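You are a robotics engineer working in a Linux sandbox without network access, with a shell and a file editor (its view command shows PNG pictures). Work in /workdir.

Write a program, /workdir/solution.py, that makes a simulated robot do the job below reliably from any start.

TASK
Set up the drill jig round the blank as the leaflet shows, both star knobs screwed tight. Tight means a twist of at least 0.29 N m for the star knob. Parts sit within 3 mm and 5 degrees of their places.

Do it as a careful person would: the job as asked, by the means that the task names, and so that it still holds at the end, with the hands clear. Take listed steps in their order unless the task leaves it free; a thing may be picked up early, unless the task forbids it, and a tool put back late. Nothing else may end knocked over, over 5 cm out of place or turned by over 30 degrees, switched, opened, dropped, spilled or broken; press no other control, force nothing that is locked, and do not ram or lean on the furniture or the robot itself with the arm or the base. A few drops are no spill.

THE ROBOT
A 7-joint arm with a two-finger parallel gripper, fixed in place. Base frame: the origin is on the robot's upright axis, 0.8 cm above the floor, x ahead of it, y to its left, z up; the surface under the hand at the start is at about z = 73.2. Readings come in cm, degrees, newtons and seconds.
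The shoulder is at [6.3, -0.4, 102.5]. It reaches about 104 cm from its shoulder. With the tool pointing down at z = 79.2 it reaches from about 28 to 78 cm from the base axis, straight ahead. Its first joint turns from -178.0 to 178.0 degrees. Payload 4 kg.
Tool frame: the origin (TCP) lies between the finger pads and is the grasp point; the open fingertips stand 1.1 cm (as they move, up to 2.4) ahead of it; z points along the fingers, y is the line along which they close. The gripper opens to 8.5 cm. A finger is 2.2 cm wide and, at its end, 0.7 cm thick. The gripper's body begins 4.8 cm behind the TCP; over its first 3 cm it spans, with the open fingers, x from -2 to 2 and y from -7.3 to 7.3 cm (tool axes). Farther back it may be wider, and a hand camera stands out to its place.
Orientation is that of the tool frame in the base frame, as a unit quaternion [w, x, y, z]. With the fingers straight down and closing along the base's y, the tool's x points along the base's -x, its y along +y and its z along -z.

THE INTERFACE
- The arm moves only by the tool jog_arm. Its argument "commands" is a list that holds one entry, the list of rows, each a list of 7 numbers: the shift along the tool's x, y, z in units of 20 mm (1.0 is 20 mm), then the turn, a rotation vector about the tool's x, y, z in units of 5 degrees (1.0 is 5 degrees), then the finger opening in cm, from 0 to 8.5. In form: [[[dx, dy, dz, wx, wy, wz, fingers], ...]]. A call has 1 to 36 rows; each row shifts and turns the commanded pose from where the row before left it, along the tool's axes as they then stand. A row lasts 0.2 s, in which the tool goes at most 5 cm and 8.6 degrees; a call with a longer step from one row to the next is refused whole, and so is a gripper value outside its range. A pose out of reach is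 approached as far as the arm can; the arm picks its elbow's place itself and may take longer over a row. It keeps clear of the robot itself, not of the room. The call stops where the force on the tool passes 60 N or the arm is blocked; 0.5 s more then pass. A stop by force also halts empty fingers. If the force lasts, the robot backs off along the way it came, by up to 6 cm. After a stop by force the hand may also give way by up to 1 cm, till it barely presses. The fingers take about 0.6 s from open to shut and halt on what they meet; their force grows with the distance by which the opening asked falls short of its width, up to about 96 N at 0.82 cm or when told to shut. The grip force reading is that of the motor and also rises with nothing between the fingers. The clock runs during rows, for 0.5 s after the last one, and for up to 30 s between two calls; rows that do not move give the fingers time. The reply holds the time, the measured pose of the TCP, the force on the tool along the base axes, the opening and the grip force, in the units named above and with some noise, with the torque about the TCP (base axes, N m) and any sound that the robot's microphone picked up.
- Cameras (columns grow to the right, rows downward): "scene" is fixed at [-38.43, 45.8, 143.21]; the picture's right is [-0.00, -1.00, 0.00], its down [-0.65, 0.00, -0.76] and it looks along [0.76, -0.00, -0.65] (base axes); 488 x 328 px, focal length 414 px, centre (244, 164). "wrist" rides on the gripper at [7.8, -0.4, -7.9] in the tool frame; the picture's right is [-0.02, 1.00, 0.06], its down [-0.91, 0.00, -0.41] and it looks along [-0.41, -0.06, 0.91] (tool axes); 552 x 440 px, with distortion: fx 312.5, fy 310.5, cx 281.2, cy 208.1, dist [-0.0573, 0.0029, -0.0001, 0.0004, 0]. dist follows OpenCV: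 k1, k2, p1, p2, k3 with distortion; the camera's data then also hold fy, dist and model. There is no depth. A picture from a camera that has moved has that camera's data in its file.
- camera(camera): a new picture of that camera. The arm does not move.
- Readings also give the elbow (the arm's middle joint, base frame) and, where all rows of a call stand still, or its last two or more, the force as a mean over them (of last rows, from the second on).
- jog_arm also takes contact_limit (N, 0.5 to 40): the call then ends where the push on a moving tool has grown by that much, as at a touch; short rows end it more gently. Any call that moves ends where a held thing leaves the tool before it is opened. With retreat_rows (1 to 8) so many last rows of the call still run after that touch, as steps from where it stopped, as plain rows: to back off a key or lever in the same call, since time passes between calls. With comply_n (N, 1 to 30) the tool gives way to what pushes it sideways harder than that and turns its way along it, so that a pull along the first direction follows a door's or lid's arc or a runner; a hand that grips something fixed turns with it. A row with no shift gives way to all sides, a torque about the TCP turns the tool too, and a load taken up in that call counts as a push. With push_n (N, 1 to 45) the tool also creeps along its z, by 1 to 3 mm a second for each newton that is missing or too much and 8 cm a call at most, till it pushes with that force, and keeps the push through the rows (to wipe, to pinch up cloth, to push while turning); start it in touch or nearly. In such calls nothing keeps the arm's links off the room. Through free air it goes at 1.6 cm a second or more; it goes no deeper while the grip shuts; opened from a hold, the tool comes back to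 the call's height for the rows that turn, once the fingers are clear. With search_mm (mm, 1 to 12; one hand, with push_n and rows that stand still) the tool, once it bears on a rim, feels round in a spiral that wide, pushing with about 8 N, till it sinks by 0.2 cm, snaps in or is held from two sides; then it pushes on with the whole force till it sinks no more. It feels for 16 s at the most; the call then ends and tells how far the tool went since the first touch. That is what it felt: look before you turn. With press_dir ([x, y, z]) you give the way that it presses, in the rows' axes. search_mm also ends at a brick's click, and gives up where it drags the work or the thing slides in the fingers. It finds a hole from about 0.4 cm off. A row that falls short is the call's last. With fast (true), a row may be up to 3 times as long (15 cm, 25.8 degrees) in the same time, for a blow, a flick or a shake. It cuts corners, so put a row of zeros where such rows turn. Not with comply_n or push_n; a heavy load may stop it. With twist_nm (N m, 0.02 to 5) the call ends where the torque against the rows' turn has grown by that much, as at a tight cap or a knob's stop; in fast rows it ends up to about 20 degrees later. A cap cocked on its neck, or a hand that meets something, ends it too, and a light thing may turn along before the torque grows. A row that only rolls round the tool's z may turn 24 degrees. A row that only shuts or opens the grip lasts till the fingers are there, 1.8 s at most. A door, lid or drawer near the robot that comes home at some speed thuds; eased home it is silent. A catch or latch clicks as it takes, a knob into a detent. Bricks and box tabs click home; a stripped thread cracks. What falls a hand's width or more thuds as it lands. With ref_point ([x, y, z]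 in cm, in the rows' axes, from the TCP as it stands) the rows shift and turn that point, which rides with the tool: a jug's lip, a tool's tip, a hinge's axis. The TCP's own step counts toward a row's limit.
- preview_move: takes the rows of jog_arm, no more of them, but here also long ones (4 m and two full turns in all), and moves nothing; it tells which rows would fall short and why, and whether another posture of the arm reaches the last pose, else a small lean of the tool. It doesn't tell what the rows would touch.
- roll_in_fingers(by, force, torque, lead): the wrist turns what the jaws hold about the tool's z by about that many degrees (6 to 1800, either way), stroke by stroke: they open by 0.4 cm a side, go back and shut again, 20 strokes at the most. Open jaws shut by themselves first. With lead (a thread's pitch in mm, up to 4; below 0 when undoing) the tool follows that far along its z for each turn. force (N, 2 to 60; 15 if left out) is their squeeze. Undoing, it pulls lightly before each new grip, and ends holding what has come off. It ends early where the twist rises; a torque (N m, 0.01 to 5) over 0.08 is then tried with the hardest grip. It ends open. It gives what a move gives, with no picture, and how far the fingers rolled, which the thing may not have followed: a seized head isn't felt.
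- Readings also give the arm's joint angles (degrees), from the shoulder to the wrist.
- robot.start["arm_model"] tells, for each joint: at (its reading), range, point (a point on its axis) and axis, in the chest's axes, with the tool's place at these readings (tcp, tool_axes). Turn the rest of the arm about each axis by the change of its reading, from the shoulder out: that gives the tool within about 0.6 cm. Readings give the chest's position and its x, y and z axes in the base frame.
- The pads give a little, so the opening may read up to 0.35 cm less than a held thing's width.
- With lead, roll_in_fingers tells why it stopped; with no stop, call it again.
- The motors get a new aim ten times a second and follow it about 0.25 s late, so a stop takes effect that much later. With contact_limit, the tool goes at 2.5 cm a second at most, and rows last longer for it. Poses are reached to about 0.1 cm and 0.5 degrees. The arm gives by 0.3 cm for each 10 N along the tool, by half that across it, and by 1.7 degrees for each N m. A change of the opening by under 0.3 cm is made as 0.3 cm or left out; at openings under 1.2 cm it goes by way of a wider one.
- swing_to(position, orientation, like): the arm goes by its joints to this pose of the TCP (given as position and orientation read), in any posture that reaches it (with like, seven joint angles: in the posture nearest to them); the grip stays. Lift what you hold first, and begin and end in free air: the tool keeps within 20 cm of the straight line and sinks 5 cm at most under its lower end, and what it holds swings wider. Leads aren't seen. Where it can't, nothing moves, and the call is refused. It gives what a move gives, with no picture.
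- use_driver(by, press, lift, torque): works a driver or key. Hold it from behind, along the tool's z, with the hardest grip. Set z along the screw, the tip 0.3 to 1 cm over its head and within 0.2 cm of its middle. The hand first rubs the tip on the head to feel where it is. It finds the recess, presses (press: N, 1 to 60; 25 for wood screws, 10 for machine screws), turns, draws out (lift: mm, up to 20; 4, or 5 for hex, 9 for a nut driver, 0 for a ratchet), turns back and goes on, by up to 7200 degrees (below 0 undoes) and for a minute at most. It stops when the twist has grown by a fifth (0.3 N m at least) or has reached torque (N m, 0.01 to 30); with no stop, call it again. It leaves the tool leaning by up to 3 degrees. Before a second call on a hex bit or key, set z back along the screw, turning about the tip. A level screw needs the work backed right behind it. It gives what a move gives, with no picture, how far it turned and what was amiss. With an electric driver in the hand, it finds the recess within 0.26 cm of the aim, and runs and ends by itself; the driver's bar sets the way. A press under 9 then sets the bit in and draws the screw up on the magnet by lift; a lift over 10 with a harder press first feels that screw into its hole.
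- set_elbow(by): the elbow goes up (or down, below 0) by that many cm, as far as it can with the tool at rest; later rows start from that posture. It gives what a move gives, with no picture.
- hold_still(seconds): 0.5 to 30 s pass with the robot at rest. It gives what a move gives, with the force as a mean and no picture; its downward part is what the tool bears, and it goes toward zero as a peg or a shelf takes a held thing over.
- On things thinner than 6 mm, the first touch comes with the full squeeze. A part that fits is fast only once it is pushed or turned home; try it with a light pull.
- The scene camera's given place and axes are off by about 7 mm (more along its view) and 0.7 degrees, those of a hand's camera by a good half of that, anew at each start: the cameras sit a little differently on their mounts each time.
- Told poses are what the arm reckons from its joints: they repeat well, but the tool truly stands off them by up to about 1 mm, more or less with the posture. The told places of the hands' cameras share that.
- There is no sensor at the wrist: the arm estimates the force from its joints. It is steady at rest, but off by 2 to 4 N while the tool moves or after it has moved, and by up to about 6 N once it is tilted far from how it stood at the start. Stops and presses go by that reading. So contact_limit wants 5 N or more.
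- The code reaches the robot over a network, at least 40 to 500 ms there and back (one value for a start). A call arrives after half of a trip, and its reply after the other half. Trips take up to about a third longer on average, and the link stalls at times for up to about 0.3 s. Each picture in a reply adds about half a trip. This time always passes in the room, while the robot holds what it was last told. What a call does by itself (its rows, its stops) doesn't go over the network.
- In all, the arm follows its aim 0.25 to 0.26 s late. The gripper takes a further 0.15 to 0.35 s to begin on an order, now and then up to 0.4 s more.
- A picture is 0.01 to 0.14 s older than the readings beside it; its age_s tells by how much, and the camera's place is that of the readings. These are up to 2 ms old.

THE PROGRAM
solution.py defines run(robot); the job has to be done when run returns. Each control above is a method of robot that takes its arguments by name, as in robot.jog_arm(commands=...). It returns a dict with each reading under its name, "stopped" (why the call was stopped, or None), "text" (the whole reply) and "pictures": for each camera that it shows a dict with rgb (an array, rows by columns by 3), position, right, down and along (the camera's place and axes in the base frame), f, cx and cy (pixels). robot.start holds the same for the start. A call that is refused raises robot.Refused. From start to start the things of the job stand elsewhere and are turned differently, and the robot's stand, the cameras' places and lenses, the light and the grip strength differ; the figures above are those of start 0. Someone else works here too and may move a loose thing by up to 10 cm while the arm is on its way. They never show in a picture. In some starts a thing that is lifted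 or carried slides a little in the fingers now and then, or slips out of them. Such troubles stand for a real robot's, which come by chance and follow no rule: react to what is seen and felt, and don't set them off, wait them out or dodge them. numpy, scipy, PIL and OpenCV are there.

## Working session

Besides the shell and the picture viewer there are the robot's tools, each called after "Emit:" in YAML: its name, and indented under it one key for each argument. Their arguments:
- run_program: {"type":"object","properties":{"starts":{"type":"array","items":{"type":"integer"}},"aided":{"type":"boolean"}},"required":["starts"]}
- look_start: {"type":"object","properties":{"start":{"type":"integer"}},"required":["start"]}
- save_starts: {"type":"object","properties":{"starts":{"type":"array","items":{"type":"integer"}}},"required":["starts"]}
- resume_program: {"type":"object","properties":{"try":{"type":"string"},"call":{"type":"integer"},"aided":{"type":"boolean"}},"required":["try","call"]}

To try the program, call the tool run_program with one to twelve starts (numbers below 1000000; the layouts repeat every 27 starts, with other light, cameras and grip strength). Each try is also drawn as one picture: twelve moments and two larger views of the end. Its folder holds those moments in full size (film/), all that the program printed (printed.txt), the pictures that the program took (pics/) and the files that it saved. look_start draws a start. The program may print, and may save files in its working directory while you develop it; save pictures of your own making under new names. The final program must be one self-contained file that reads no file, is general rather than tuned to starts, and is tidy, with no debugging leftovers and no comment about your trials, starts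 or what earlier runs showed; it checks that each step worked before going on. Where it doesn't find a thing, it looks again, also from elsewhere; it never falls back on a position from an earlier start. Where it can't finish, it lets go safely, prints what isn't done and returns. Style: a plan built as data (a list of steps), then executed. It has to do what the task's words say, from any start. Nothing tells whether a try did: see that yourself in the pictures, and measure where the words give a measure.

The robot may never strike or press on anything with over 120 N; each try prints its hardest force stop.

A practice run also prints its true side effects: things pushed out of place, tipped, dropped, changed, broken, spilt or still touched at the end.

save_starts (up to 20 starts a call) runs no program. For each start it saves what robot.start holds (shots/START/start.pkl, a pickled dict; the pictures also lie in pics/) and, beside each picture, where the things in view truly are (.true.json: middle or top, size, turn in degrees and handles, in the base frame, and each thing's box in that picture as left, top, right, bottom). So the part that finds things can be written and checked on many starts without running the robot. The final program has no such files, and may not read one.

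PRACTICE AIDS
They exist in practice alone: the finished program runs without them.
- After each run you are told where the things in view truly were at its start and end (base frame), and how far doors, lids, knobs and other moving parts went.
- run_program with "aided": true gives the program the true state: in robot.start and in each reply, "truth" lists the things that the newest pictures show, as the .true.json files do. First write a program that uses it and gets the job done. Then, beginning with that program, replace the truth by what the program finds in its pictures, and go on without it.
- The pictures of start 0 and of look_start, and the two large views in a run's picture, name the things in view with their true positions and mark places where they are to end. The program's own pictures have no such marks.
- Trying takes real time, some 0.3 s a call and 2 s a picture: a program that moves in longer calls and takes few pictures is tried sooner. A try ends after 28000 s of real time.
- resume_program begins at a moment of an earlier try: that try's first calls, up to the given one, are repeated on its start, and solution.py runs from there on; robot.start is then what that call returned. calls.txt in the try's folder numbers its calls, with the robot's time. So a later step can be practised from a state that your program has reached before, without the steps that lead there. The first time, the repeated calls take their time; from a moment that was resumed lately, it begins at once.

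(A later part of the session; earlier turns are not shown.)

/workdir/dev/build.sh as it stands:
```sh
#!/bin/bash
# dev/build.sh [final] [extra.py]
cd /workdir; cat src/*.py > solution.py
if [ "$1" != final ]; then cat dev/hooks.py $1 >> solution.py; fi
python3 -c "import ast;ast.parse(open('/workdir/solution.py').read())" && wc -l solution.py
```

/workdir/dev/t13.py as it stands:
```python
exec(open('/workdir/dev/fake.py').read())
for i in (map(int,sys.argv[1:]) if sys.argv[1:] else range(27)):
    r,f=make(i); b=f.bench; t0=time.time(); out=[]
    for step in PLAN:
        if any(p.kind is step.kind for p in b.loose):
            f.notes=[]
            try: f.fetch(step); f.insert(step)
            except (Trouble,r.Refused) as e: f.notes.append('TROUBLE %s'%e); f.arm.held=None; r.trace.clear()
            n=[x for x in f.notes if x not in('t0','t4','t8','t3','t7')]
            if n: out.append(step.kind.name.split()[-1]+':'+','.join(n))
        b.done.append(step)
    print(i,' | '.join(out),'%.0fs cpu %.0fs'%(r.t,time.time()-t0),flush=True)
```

View /tmp/a.png

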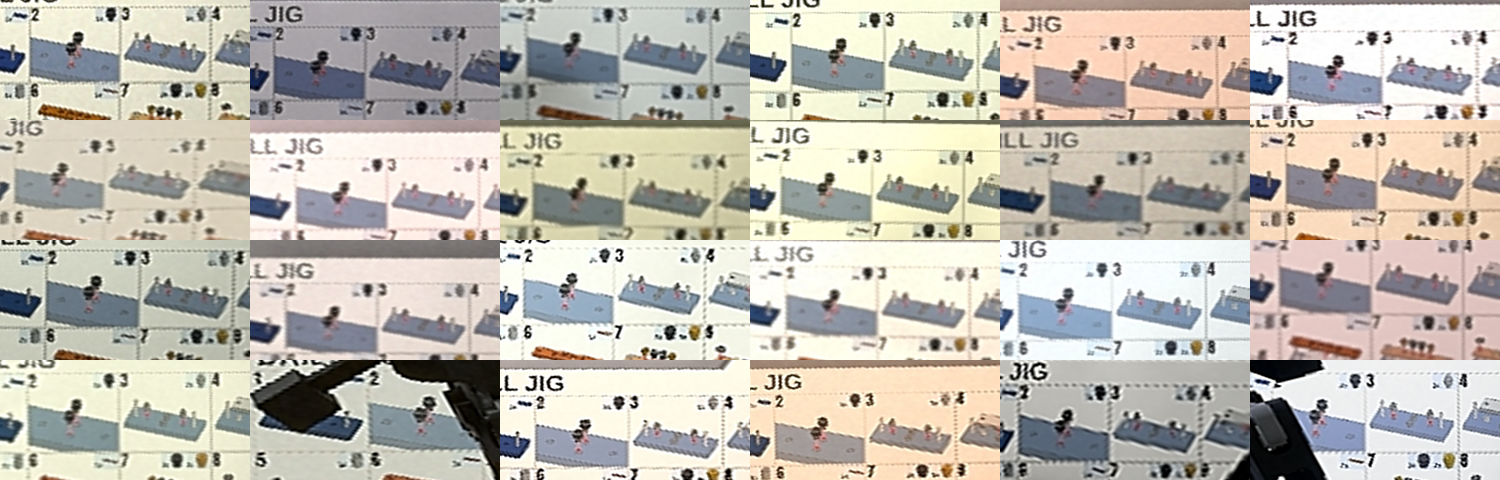

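```bash
cd /workdir; dev/build.sh && timeout 550 python3 dev/t13.py 1 8 2>&1 | tail -2 | cut -c1-200
```

```text
1844 solution.py
1  287s cpu 9s
8 knob:pick h-0.4 p9.0 ,(19, 27, ([0.4 , 3.81, 0.66]), ([-5.08, 23.83,  5.59])),t52,stage h-0.2 p-0.0 ,STAGE 312s cpu 9s
```

Emit:
run_program:
  starts: [224,225,226,227,228,229,230,231,232,233,234,244]

```text
start 224: the program ran to its end; ended at 1176 s after 450 calls; force stops 0; side effects: none; picture: runs/026_start224/film.png
truly, at the start (base frame, cm): jig base middle [47.1, 42.1, 78.4], turned -38.0 degrees; locating pin middle [23.6, 37.3, 76.2], turned 53.0 degrees; rest button middle [32.5, 67.6, 75.7], turned 143.0 degrees; locating pin middle [45.3, 29.6, 76.2], turned -134.0 degrees; rest button middle [20.6, 42.0, 75.7], turned 161.0 degrees; aluminium blank middle [29.3, 56.9, 75.1], turned -57.0 degrees; bush plate middle [35.4, 30.9, 76.1], turned 119.0 degrees; gold drill bush middle [56.4, 29.7, 75.7], turned 85.0 degrees; black drill bush middle [48.4, 51.1, 75.7], turned -148.0 degrees; black drill bush middle [23.3, 53.7, 75.7], turned 133.0 degrees; gold drill bush middle [28.8, 47.1, 75.7], turned -132.0 degrees; spacer middle [51.9, 14.0, 76.1], turned 27.0 degrees; thick washer middle [55.7, 20.0, 76.3], turned -61.0 degrees; spacer middle [48.4, 23.8, 76.1], turned -138.0 degrees; thick washer middle [59.3, 13.1, 76.3], turned 142.0 degrees; star knob middle [42.9, 69.7, 76.2], turned -129.0 degrees
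truly, at the end (base frame, cm): jig base middle [47.1, 42.1, 78.4], turned -38.0 degrees; rest button middle [48.2, 43.5, 76.4], turned 123.0 degrees; aluminium blank middle [47.1, 42.1, 78.3], turned 142.0 degrees; bush plate middle [47.1, 42.1, 80.1], turned -38.0 degrees; gold drill bush middle [50.6, 39.4, 80.6], turned 160.0 degrees; black drill bush middle [48.3, 41.2, 80.6], turned 102.0 degrees; black drill bush middle [45.9, 43.1, 80.6], turned 52.0 degrees; gold drill bush middle [43.6, 44.9, 80.6], turned -122.0 degrees; thick washer middle [54.7, 36.1, 80.9], turned -71.0 degrees; thick washer middle [39.5, 48.1, 80.9], turned -155.0 degrees; star knob middle [54.7, 36.1, 82.9], turned -138.0 degrees; star knob middle [39.5, 48.1, 82.9], turned -32.0 degrees; plate rest middle [34.9, 33.1, 75.0], turned -49.0 degrees; drill jig leaflet middle [63.7, 54.9, 87.3], turned -47.0 degrees; pin rail middle [18.7, 50.8, 75.2], turned -49.0 degrees; washer pegs middle [57.3, 16.6, 75.4], turned -62.0 degrees
The jig is set up and both knobs are tight.

start 225: the program ran to its end; ended at 1198 s after 443 calls; force stops 0; side effects: none; picture: runs/026_start225/film.png
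truly, at the start (base frame, cm): jig base middle [30.0, 51.1, 78.2], turned -39.0 degrees; locating pin middle [16.4, 59.0, 76.3], turned 102.0 degrees; rest button middle [4.2, 59.5, 75.8], turned -72.0 degrees; locating pin middle [-1.7, 61.5, 76.3], turned 127.0 degrees; rest button middle [60.3, 45.8, 75.8], turned 25.0 degrees; aluminium blank middle [11.1, 61.8, 75.3], turned 66.0 degrees; bush plate middle [25.6, 40.4, 76.3], turned 148.0 degrees; gold drill bush middle [13.4, 53.0, 75.8], turned -162.0 degrees; black drill bush middle [19.4, 68.2, 75.8], turned -35.0 degrees; black drill bush middle [7.6, 75.0, 75.8], turned -54.0 degrees; gold drill bush middle [21.3, 33.7, 75.8], turned 171.0 degrees; spacer middle [13.0, 40.3, 76.1], turned 178.0 degrees; thick washer middle [41.6, 32.2, 76.3], turned -163.0 degrees; spacer middle [55.2, 30.0, 76.1], turned 90.0 degrees; thick washer middle [49.9, 31.3, 76.3], turned 178.0 degrees; star knob middle [44.8, 43.1, 76.2], turned -39.0 degrees
truly, at the end (base frame, cm): jig base middle [30.0, 51.2, 78.2], turned -39.0 degrees; aluminium blank middle [30.0, 51.2, 78.2], turned 141.0 degrees; bush plate middle [30.0, 51.3, 79.9], turned 141.0 degrees; gold drill bush middle [33.2, 48.7, 80.3], turned 171.0 degrees; black drill bush middle [31.1, 50.4, 80.3], turned 11.0 degrees; black drill bush middle [28.9, 52.1, 80.3], turned 6.0 degrees; gold drill bush middle [26.8, 53.8, 80.3], turned 167.0 degrees; spacer middle [36.8, 45.7, 77.9], turned 32.0 degrees; thick washer middle [36.8, 45.7, 80.6], turned -118.0 degrees; thick washer middle [23.2, 56.8, 80.6], turned -148.0 degrees; star knob middle [36.8, 45.7, 82.4], turned 4.0 degrees; star knob middle [23.2, 56.8, 82.4], turned -93.0 degrees; plate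 rest middle [25.0, 40.9, 75.2], turned -31.0 degrees; drill jig leaflet middle [40.8, 70.5, 87.4], turned -31.0 degrees; pin rail middle [1.8, 51.8, 75.3], turned 149.0 degrees; washer pegs middle [45.7, 31.7, 75.6], turned -7.0 degrees
Picture 5 of the leaflet: the spacer left the fingers.
The jig is set up and both knobs are tight.

start 226: the program ran to its end; ended at 1105 s after 440 calls; force stops 0; side effects: none; picture: runs/026_start226/film.png
truly, at the start (base frame, cm): jig base middle [52.5, 35.9, 77.4], turned 131.0 degrees; locating pin middle [30.0, 50.6, 75.5], turned 110.0 degrees; rest button middle [56.7, 9.4, 75.0], turned -86.0 degrees; locating pin middle [14.1, 42.7, 75.5], turned 15.0 degrees; rest button middle [33.2, 39.0, 75.0], turned -85.0 degrees; aluminium blank middle [34.0, 58.8, 74.5], turned -67.0 degrees; bush plate middle [34.3, 23.7, 75.5], turned 100.0 degrees; gold drill bush middle [25.4, 55.5, 75.0], turned -3.0 degrees; black drill bush middle [22.1, 34.3, 75.0], turned 71.0 degrees; black drill bush middle [39.4, 48.5, 75.0], turned -53.0 degrees; gold drill bush middle [9.3, 48.9, 75.0], turned 75.0 degrees; spacer middle [68.6, 15.0, 75.3], turned -70.0 degrees; thick washer middle [48.2, 19.2, 75.7], turned 96.0 degrees; spacer middle [40.8, 34.0, 75.3], turned -106.0 degrees; thick washer middle [48.2, 11.5, 75.7], turned -98.0 degrees; star knob middle [60.7, 23.2, 75.4], turned -23.0 degrees
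truly, at the end (base frame, cm): jig base middle [52.5, 35.9, 77.4], turned 131.0 degrees; aluminium blank middle [52.5, 36.0, 77.4], turned 131.0 degrees; bush plate middle [52.5, 36.0, 79.1], turned -49.0 degrees; gold drill bush middle [55.3, 32.9, 79.5], turned -39.0 degrees; black drill bush middle [51.6, 37.0, 79.5], turned 142.0 degrees; black drill bush middle [53.4, 34.9, 79.5], turned 19.0 degrees; gold drill bush middle [49.8, 39.0, 79.5], turned 28.0 degrees; spacer middle [46.7, 42.5, 77.1], turned 37.0 degrees; thick washer middle [58.3, 29.4, 79.8], turned 92.0 degrees; spacer middle [58.4, 29.3, 77.1], turned 166.0 degrees; thick washer middle [46.7, 42.6, 79.8], turned -2.0 degrees; star knob middle [58.3, 29.3, 81.6], turned -6.0 degrees; star knob middle [46.7, 42.5, 81.6], turned -74.0 degrees; drill jig leaflet middle [62.4, 49.7, 87.2], turned -51.0 degrees; plate rest middle [36.2, 26.0, 74.5], turned -70.0 degrees; pin rail middle [21.5, 43.1, 74.5], turned -51.0 degrees
The jig is set up and both knobs are tight.

start 227: the program ran to its end; ended at 1472 s after 584 calls; force stops 0; side effects: none; picture: runs/026_start227/film.png
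truly, at the start (base frame, cm): jig base middle [60.0, 19.7, 76.9], turned -92.0 degrees; locating pin middle [58.3, 48.7, 74.8], turned -94.0 degrees; rest button middle [38.4, -3.4, 74.3], turned 161.0 degrees; locating pin middle [46.0, 34.4, 74.8], turned 132.0 degrees; rest button middle [54.3, 43.1, 74.3], turned 61.0 degrees; aluminium blank middle [69.9, 40.6, 73.7], turned 68.0 degrees; bush plate middle [44.2, 20.2, 74.7], turned 87.0 degrees; gold drill bush middle [77.3, 44.2, 74.3], turned 94.0 degrees; black drill bush middle [61.0, 36.8, 74.3], turned -131.0 degrees; black drill bush middle [63.2, 46.2, 74.3], turned -13.0 degrees; gold drill bush middle [59.0, 0.1, 74.3], turned -59.0 degrees; spacer middle [53.5, 37.9, 74.7], turned 86.0 degrees; thick washer middle [46.8, -0.3, 74.8], turned 88.0 degrees; spacer middle [54.5, -6.2, 74.7], turned -108.0 degrees; thick washer middle [44.5, -8.5, 74.8], turned 68.0 degrees; star knob middle [74.9, -10.6, 74.7], turned 20.0 degrees
truly, at the end (base frame, cm): jig base middle [59.8, 19.6, 76.9], turned -92.0 degrees; aluminium blank middle [59.8, 19.6, 76.9], turned 88.0 degrees; bush plate middle [59.8, 19.7, 78.6], turned 88.0 degrees; gold drill bush middle [60.0, 24.1, 79.1], turned 88.0 degrees; black drill bush middle [59.7, 18.2, 79.1], turned -90.0 degrees; black drill bush middle [59.9, 21.2, 79.1], turned 27.0 degrees; gold drill bush middle [59.6, 15.2, 79.1], turned -42.0 degrees; thick washer middle [59.4, 10.2, 79.4], turned 132.0 degrees; spacer middle [60.2, 29.1, 76.5], turned -164.0 degrees; thick washer middle [60.2, 29.1, 79.4], turned 132.0 degrees; star knob middle [59.4, 10.2, 81.3], turned -79.0 degrees; star knob middle [75.0, 50.7, 74.7], turned 111.0 degrees; pin rail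 middle [50.9, 47.4, 73.8], turned -102.0 degrees; drill jig leaflet middle [81.3, 16.2, 86.8], turned -102.0 degrees
Picture 9 of the leaflet: the star knob is not where it was.
Picture 9 of the leaflet: the star knob is not where it was.
Picture 9 of the leaflet: the star knob is not where it was.
Picture 9 of the leaflet: the star knob is not where it was.
Picture 9 of the leaflet: the star knob is not where it was.
Picture 9 of the leaflet: the star knob is not where it was.
Picture 9 of the leaflet: the star knob is not where it was.
Picture 9 of the leaflet: the star knob is not where it was.
Stopped. Not fitted: star knob

start 228: the program ran to its end; ended at 1170 s after 444 calls; force stops 0; side effects: none; picture: runs/026_start228/film.png
truly, at the start (base frame, cm): jig base middle [36.9, 39.2, 78.0], turned -32.0 degrees; locating pin middle [17.1, 48.8, 76.0], turned -158.0 degrees; rest button middle [18.9, 53.0, 75.6], turned -56.0 degrees; locating pin middle [16.1, 62.8, 76.0], turned 119.0 degrees; rest button middle [21.1, 48.7, 75.6], turned -137.0 degrees; aluminium blank middle [25.5, 56.2, 75.0], turned -26.0 degrees; bush plate middle [30.5, 29.6, 76.1], turned 158.0 degrees; gold drill bush middle [19.5, 66.1, 75.6], turned 44.0 degrees; black drill bush middle [28.1, 63.4, 75.6], turned 76.0 degrees; black drill bush middle [27.8, 67.4, 75.6], turned 43.0 degrees; gold drill bush middle [27.5, 25.9, 75.6], turned 128.0 degrees; spacer middle [16.0, 36.5, 75.9], turned -52.0 degrees; thick washer middle [52.3, 31.3, 76.1], turned -22.0 degrees; spacer middle [56.3, 17.3, 75.9], turned 97.0 degrees; thick washer middle [60.0, 29.1, 76.1], turned 180.0 degrees; star knob middle [68.0, 30.9, 76.0], turned -72.0 degrees
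truly, at the end (base frame, cm): jig base middle [36.8, 38.8, 78.0], turned -31.0 degrees; aluminium blank middle [36.8, 38.8, 77.9], turned 149.0 degrees; bush plate middle [36.7, 38.8, 79.6], turned 149.0 degrees; gold drill bush middle [33.2, 40.9, 80.0], turned 24.0 degrees; black drill bush middle [37.9, 38.1, 80.0], turned -26.0 degrees; black drill bush middle [35.5, 39.5, 80.0], turned 120.0 degrees; gold drill bush middle [40.3, 36.7, 80.0], turned 131.0 degrees; spacer middle [29.3, 43.3, 77.6], turned -139.0 degrees; thick washer middle [29.3, 43.3, 80.3], turned -140.0 degrees; star knob middle [29.3, 43.3, 82.1], turned -167.0 degrees; star knob middle [44.3, 34.3, 82.1], turned -140.0 degrees; plate rest middle [30.4, 30.6, 75.0], turned -42.0 degrees; pin rail middle [12.1, 46.1, 75.1], turned -42.0 degrees; drill jig leaflet middle [54.7, 57.8, 87.6], turned -41.0 degrees; washer pegs middle [56.1, 30.2, 75.3], turned -15.0 degrees
The jig is set up and both knobs are tight.

start 229: the program ran to its end; ended at 1172 s after 417 calls; force stops 0; side effects: none; picture: runs/026_start229/film.png
truly, at the start (base frame, cm): jig base middle [59.1, 16.5, 77.9], turned -73.0 degrees; locating pin middle [48.3, 39.5, 75.9], turned 166.0 degrees; rest button middle [54.0, 29.7, 75.4], turned 4.0 degrees; locating pin middle [35.5, 38.6, 75.9], turned 156.0 degrees; rest button middle [56.4, 0.1, 75.4], turned 55.0 degrees; aluminium blank middle [61.2, -9.6, 74.8], turned 95.0 degrees; bush plate middle [45.7, 6.3, 75.9], turned 104.0 degrees; gold drill bush middle [48.2, 28.1, 75.4], turned 139.0 degrees; black drill bush middle [53.1, 40.0, 75.4], turned 173.0 degrees; black drill bush middle [68.6, -15.1, 75.4], turned -15.0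 degrees; gold drill bush middle [67.6, 17.6, 75.4], turned -18.0 degrees; spacer middle [66.3, 23.9, 75.7], turned 158.0 degrees; thick washer middle [71.1, 46.8, 75.9], turned -169.0 degrees; spacer middle [59.2, 38.5, 75.7], turned 93.0 degrees; thick washer middle [62.8, 44.8, 75.9], turned 21.0 degrees; star knob middle [50.2, -12.2, 75.8], turned 94.0 degrees
truly, at the end (base frame, cm): jig base middle [59.1, 16.6, 77.9], turned -73.0 degrees; aluminium blank middle [59.2, 16.6, 77.8], turned -73.0 degrees; bush plate middle [59.2, 16.5, 79.6], turned -73.0 degrees; gold drill bush middle [60.4, 12.4, 80.0], turned 125.0 degrees; black drill bush middle [59.6, 15.1, 80.0], turned 52.0 degrees; black drill bush middle [58.8, 17.9, 80.0], turned -76.0 degrees; gold drill bush middle [58.0, 20.6, 80.0], turned -67.0 degrees; spacer middle [61.8, 7.8, 77.5], turned 25.0 degrees; thick washer middle [56.5, 25.3, 80.3], turned -145.0 degrees; thick washer middle [61.8, 7.8, 80.3], turned -88.0 degrees; star knob middle [56.5, 25.3, 82.2], turned 156.0 degrees; star knob middle [61.8, 7.8, 82.2], turned 15.0 degrees; drill jig leaflet middle [80.2, 20.9, 87.8], turned -77.0 degrees; pin rail middle [39.3, 35.8, 74.9], turned -84.0 degrees; plate rest middle [46.4, 7.7, 74.8], turned -87.0 degrees; washer pegs middle [66.9, 45.8, 75.1], turned -168.0 degrees
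The jig is set up and both knobs are tight.

start 230: the program ran to its end; ended at 1709 s after 647 calls; force stops 0; side effects: none; picture: runs/026_start230/film.png
truly, at the start (base frame, cm): jig base middle [36.4, 63.3, 77.5], turned -44.0 degrees; locating pin middle [21.9, 64.5, 75.6], turned 9.0 degrees; rest button middle [42.0, 43.8, 75.1], turned 91.0 degrees; locating pin middle [36.1, 36.6, 75.6], turned 163.0 degrees; rest button middle [23.6, 74.4, 75.1], turned 56.0 degrees; aluminium blank middle [13.9, 76.6, 74.6], turned -28.0 degrees; bush plate middle [27.8, 46.4, 75.8], turned 141.0 degrees; gold drill bush middle [52.3, 30.7, 75.1], turned 151.0 degrees; black drill bush middle [45.2, 35.3, 75.1], turned 62.0 degrees; black drill bush middle [11.8, 65.3, 75.1], turned -161.0 degrees; gold drill bush middle [16.3, 87.0, 75.1], turned -43.0 degrees; spacer middle [38.0, 46.5, 75.5], turned -32.0 degrees; thick washer middle [47.9, 41.6, 75.7], turned -31.0 degrees; spacer middle [57.1, 51.6, 75.5], turned -173.0 degrees; thick washer middle [54.9, 36.6, 75.7], turned 134.0 degrees; star knob middle [7.5, 70.1, 75.5], turned 88.0 degrees
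truly, at the end (base frame, cm): jig base middle [36.2, 63.1, 77.5], turned -42.0 degrees; aluminium blank middle [36.2, 63.1, 77.5], turned -42.0 degrees; bush plate middle [36.2, 63.2, 79.1], turned 138.0 degrees; gold drill bush middle [33.3, 65.9, 79.5], turned 140.0 degrees; black drill bush middle [35.2, 64.1, 79.5], turned 151.0 degrees; black drill bush middle [37.2, 62.3, 79.5], turned -108.0 degrees; gold drill bush middle [39.2, 60.5, 79.5], turned 97.0 degrees; spacer middle [42.5, 57.3, 77.2], turned 52.0 degrees; thick washer middle [42.5, 57.3, 79.8], turned -8.0 degrees; thick washer middle [29.9, 68.9, 79.8], turned -171.0 degrees; star knob middle [29.8, 68.9, 81.6], turned 112.0 degrees; star knob middle [42.6, 57.3, 81.6], turned -168.0 degrees; drill jig leaflet middle [47.4, 77.2, 88.1], turned -36.0 degrees; plate rest middle [26.0, 47.5, 74.7], turned -33.0 degrees; pin rail middle [6.7, 62.1, 74.7], turned -36.0 degrees; washer pegs middle [51.4, 39.1, 75.0], turned -35.0 degrees
Picture 4 of the leaflet: the blank left the fingers.
Picture 7 of the leaflet: the gold bush left the fingers.
Picture 7 of the leaflet: the fingers missed the gold bush.
Picture 7 of the leaflet: the gold bush left the fingers.
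The jig is set up and both knobs are tight.

start 231: the program ran to its end; ended at 1089 s after 443 calls; force stops 0; side effects: none; picture: runs/026_start231/film.png
truly, at the start (base frame, cm): jig base middle [29.0, 54.8, 78.8], turned -36.0 degrees; locating pin middle [4.8, 61.6, 76.7], turned -46.0 degrees; rest button middle [-2.6, 66.0, 76.1], turned 36.0 degrees; locating pin middle [26.5, 46.3, 76.7], turned 39.0 degrees; rest button middle [3.5, 77.1, 76.1], turned -28.0 degrees; aluminium blank middle [11.8, 70.1, 75.5], turned -54.0 degrees; bush plate middle [17.0, 40.6, 76.7], turned 162.0 degrees; gold drill bush middle [37.9, 29.1, 76.1], turned -103.0 degrees; black drill bush middle [42.7, 44.5, 76.1], turned -112.0 degrees; black drill bush middle [0.1, 49.9, 76.1], turned 18.0 degrees; gold drill bush middle [12.6, 53.2, 76.1], turned 176.0 degrees; spacer middle [28.7, 65.5, 76.5], turned -60.0 degrees; thick washer middle [42.5, 38.3, 76.8], turned -72.0 degrees; spacer middle [10.0, 58.7, 76.5], turned -153.0 degrees; thick washer middle [48.4, 32.7, 76.8], turned -58.0 degrees; star knob middle [29.7, 32.2, 76.6], turned 109.0 degrees
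truly, at the end (base frame, cm): 
The jig is set up and both knobs are tight.

start 232: the program ran to its end; ended at 1437 s after 524 calls; force stops 0; side effects: none; picture: runs/026_start232/film.png
truly, at the start (base frame, cm): jig base middle [39.7, 57.6, 77.5], turned -38.0 degrees; locating pin middle [1.0, 63.5, 75.4], turned 24.0 degrees; rest button middle [30.6, 54.2, 74.9], turned 130.0 degrees; locating pin middle [26.2, 43.0, 75.4], turned -127.0 degrees; rest button middle [52.9, 48.4, 74.9], turned 168.0 degrees; aluminium blank middle [47.7, 35.0, 74.4], turned 167.0 degrees; bush plate middle [29.5, 46.8, 75.4], turned 146.0 degrees; gold drill bush middle [14.8, 71.7, 74.9], turned -93.0 degrees; black drill bush middle [43.5, 43.5, 74.9], turned 129.0 degrees; black drill bush middle [18.8, 49.9, 74.9], turned -57.0 degrees; gold drill bush middle [71.4, 50.2, 74.9], turned -62.0 degrees; spacer middle [23.8, 73.2, 75.3], turned -116.0 degrees; thick washer middle [21.6, 60.6, 75.4], turned 54.0 degrees; spacer middle [34.7, 52.2, 75.3], turned -89.0 degrees; thick washer middle [26.6, 67.4, 75.4], turned -125.0 degrees; star knob middle [23.3, 86.4, 75.4], turned 52.0 degrees
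truly, at the end (base frame, cm): jig base middle [39.7, 57.6, 77.5], turned -38.0 degrees; aluminium blank middle [39.7, 57.7, 77.4], turned -38.0 degrees; bush plate middle [39.7, 57.7, 79.2], turned 142.0 degrees; gold drill bush middle [43.1, 55.0, 79.6], turned -118.0 degrees; black drill bush middle [40.8, 56.8, 79.6], turned -137.0 degrees; black drill bush middle [38.6, 58.6, 79.6], turned -167.0 degrees; gold drill bush middle [36.3, 60.3, 79.6], turned -50.0 degrees; spacer middle [32.4, 63.4, 77.1], turned -47.0 degrees; thick washer middle [46.9, 51.9, 79.9], turned 63.0 degrees; thick washer middle [32.4, 63.4, 79.9], turned -175.0 degrees; star knob middle [32.5, 63.4, 81.8], turned -93.0 degrees; star knob middle [46.9, 51.9, 81.8], turned 84.0 degrees; washer pegs middle [24.2, 64.1, 74.6], turned 54.0 degrees; drill jig leaflet middle [49.4, 73.0, 86.6], turned -44.0 degrees; plate rest middle [30.4, 46.8, 74.3], turned -37.0 degrees; pin rail middle [11.1, 61.0, 74.4], turned -37.0 degrees
Picture 5 of the leaflet: the spacer is not where it was.
The jig is set up and both knobs are tight.

start 233: the program ran to its end; ended at 1144 s after 465 calls; force stops 0; side effects: none; picture: runs/026_start233/film.png
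truly, at the start (base frame, cm): jig base middle [29.8, 50.9, 77.2], turned -32.0 degrees; locating pin middle [4.2, 76.8, 75.1], turned 136.0 degrees; rest button middle [29.3, 41.4, 74.6], turned -27.0 degrees; locating pin middle [1.3, 58.3, 75.1], turned 29.0 degrees; rest button middle [7.0, 44.6, 74.6], turned 64.0 degrees; aluminium blank middle [10.6, 67.0, 74.0], turned -38.0 degrees; bush plate middle [18.3, 38.2, 75.1], turned -28.0 degrees; gold drill bush middle [-5.3, 50.1, 74.6], turned 43.0 degrees; black drill bush middle [21.0, 66.0, 74.6], turned -135.0 degrees; black drill bush middle [55.4, 44.7, 74.6], turned -76.0 degrees; gold drill bush middle [16.0, 77.7, 74.6], turned 92.0 degrees; spacer middle [5.4, 55.2, 74.9], turned -105.0 degrees; thick washer middle [34.4, 33.9, 75.0], turned 159.0 degrees; spacer middle [14.0, 50.4, 74.9], turned 167.0 degrees; thick washer middle [41.4, 30.2, 75.0], turned 136.0 degrees; star knob middle [48.3, 44.3, 75.0], turned 134.0 degrees
truly, at the end (base frame, cm): jig base middle [29.6, 51.4, 77.2], turned -31.0 degrees; aluminium blank middle [29.6, 51.5, 77.1], turned -31.0 degrees; bush plate middle [29.6, 51.5, 78.9], turned -31.0 degrees; gold drill bush middle [25.9, 53.8, 79.4], turned 14.0 degrees; black drill bush middle [30.9, 50.8, 79.4], turned -70.0 degrees; black drill bush middle [28.4, 52.3, 79.4], turned 37.0 degrees; gold drill bush middle [33.4, 49.2, 79.4], turned 73.0 degrees; spacer middle [21.5, 56.4, 76.8], turned -17.0 degrees; thick washer middle [37.7, 46.6, 79.7], turned 116.0 degrees; thick washer middle [21.5, 56.4, 79.7], turned 180.0 degrees; star knob middle [37.7, 46.5, 81.6], turned -9.0 degrees; star knob middle [21.5, 56.3, 81.6], turned 31.0 degrees; plate rest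 middle [19.8, 39.4, 74.0], turned -28.0 degrees; drill jig leaflet middle [44.0, 68.2, 86.0], turned -33.0 degrees; pin rail middle [-0.3, 53.3, 74.0], turned -33.0 degrees; washer pegs middle [37.8, 31.9, 74.3], turned -28.0 degrees
Picture 4 of the leaflet: the blank is not where it was.
The jig is set up and both knobs are tight.

start 234: the program ran to its end; ended at 1657 s after 595 calls; force stops 0; side effects: none; picture: runs/026_start234/film.png
truly, at the start (base frame, cm): jig base middle [43.5, 42.3, 78.0], turned -62.0 degrees; locating pin middle [17.1, 46.1, 75.9], turned 86.0 degrees; rest button middle [37.2, 58.3, 75.4], turned 68.0 degrees; locating pin middle [60.6, 29.9, 75.9], turned -53.0 degrees; rest button middle [45.6, 10.2, 75.4], turned -90.0 degrees; aluminium blank middle [27.9, 65.0, 74.8], turned -50.0 degrees; bush plate middle [27.5, 35.9, 75.8], turned 125.0 degrees; gold drill bush middle [38.6, 68.9, 75.4], turned 11.0 degrees; black drill bush middle [49.3, 48.8, 75.4], turned -166.0 degrees; black drill bush middle [27.0, 47.0, 75.4], turned 68.0 degrees; gold drill bush middle [30.1, 43.4, 75.4], turned 42.0 degrees; spacer middle [35.4, 38.7, 75.7], turned -60.0 degrees; thick washer middle [47.3, 19.1, 76.0], turned -22.0 degrees; spacer middle [21.2, 60.5, 75.7], turned 82.0 degrees; thick washer middle [54.0, 13.5, 76.0], turned -27.0 degrees; star knob middle [62.2, 21.7, 75.8], turned 21.0 degrees
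truly, at the end (base frame, cm): jig base middle [43.5, 42.3, 78.0], turned -62.0 degrees; rest button middle [41.9, 41.5, 76.1], turned 141.0 degrees; aluminium blank middle [43.5, 42.3, 78.0], turned -62.0 degrees; bush plate middle [43.5, 42.3, 79.8], turned 118.0 degrees; gold drill bush middle [41.4, 46.3, 80.3], turned 33.0 degrees; black drill bush middle [44.2, 41.0, 80.3], turned -36.0 degrees; black drill bush middle [42.8, 43.7, 80.3], turned 154.0 degrees; gold drill bush middle [45.6, 38.4, 80.3], turned 4.0 degrees; spacer middle [48.0, 33.9, 77.7], turned -2.0 degrees; thick washer middle [48.1, 33.9, 80.6], turned -10.0 degrees; spacer middle [38.9, 50.9, 77.7], turned 127.0 degrees; thick washer middle [39.0, 50.9, 80.6], turned 7.0 degrees; star knob middle [38.9, 50.8, 82.6], turned -96.0 degrees; star knob middle [48.0, 33.8, 82.6], turned -147.0 degrees; drill jig leaflet middle [59.9, 54.7, 86.8], turned -54.0 degrees; plate rest middle [29.8, 34.3, 74.7], turned -53.0 degrees
Picture 2 of the leaflet: the rest button left the fingers.
Picture 2 of the leaflet: the rest button left the fingers.
Picture 2 of the leaflet: the rest button is not where it was.
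Picture 9 of the leaflet: the star knob left the fingers.
The jig is set up and both knobs are tight.

start 244: the program ran to its end; ended at 1265 s after 480 calls; force stops 0; side effects: none; picture: runs/026_start244/film.png
truly, at the start (base frame, cm): jig base middle [43.3, 42.0, 78.8], turned -34.0 degrees; locating pin middle [19.6, 55.8, 76.7], turned -147.0 degrees; rest button middle [8.2, 48.9, 76.2], turned 41.0 degrees; locating pin middle [38.8, 57.4, 76.7], turned 134.0 degrees; rest button middle [43.5, 32.0, 76.2], turned -40.0 degrees; aluminium blank middle [58.7, 24.2, 75.6], turned -38.0 degrees; bush plate middle [36.6, 30.4, 76.6], turned -42.0 degrees; gold drill bush middle [67.2, 18.8, 76.2], turned -5.0 degrees; black drill bush middle [53.4, 15.8, 76.2], turned -45.0 degrees; black drill bush middle [28.6, 56.8, 76.2], turned 87.0 degrees; gold drill bush middle [25.8, 53.8, 76.2], turned 45.0 degrees; spacer middle [22.5, 63.8, 76.5], turned 45.0 degrees; thick washer middle [34.5, 61.0, 76.6], turned -44.0 degrees; spacer middle [22.1, 59.2, 76.5], turned -154.0 degrees; thick washer middle [28.0, 66.7, 76.6], turned 126.0 degrees; star knob middle [59.6, 35.8, 76.6], turned 139.0 degrees
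truly, at the end (base frame, cm): jig base middle [43.3, 42.0, 78.8], turned -34.0 degrees; aluminium blank middle [43.3, 42.0, 78.8], turned -34.0 degrees; bush plate middle [43.4, 42.0, 80.6], turned -34.0 degrees; gold drill bush middle [39.7, 44.6, 81.1], turned 33.0 degrees; black drill bush middle [42.2, 42.8, 81.1], turned -88.0 degrees; black drill bush middle [44.6, 41.2, 81.1], turned -17.0 degrees; gold drill bush middle [47.1, 39.5, 81.1], turned 25.0 degrees; spacer middle [35.4, 47.4, 78.5], turned -49.0 degrees; thick washer middle [35.4, 47.5, 81.4], turned 178.0 degrees; star knob middle [51.3, 36.6, 83.4], turned 126.0 degrees; star knob middle [35.4, 47.4, 83.4], turned -20.0 degrees; pin rail middle [19.4, 48.0, 75.6], turned -44.0 degrees; washer pegs middle [31.3, 63.9, 75.8], turned 139.0 degrees; plate rest middle [36.6, 30.4, 75.5], turned -42.0 degrees; drill jig leaflet middle [59.0, 56.9, 88.8], turned -45.0 degrees
The jig is set up and both knobs are tight.
```

```bash
cd /workdir && ls runs/026_start227 && wc -l runs/026_start227/log.txt && cat runs/026_start227/printed.txt | head -40
```

```text
calls.txt
film
film.png
log.pkl
log.txt
pics
printed.txt
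solution.py
813 runs/026_start227/log.txt
Picture 9 of the leaflet: the star knob is not where it was.
Picture 9 of the leaflet: the star knob is not where it was.
Picture 9 of the leaflet: the star knob is not where it was.
Picture 9 of the leaflet: the star knob is not where it was.
Picture 9 of the leaflet: the star knob is not where it was.
Picture 9 of the leaflet: the star knob is not where it was.
Picture 9 of the leaflet: the star knob is not where it was.
Picture 9 of the leaflet: the star knob is not where it was.
Stopped. Not fitted: star knob
```

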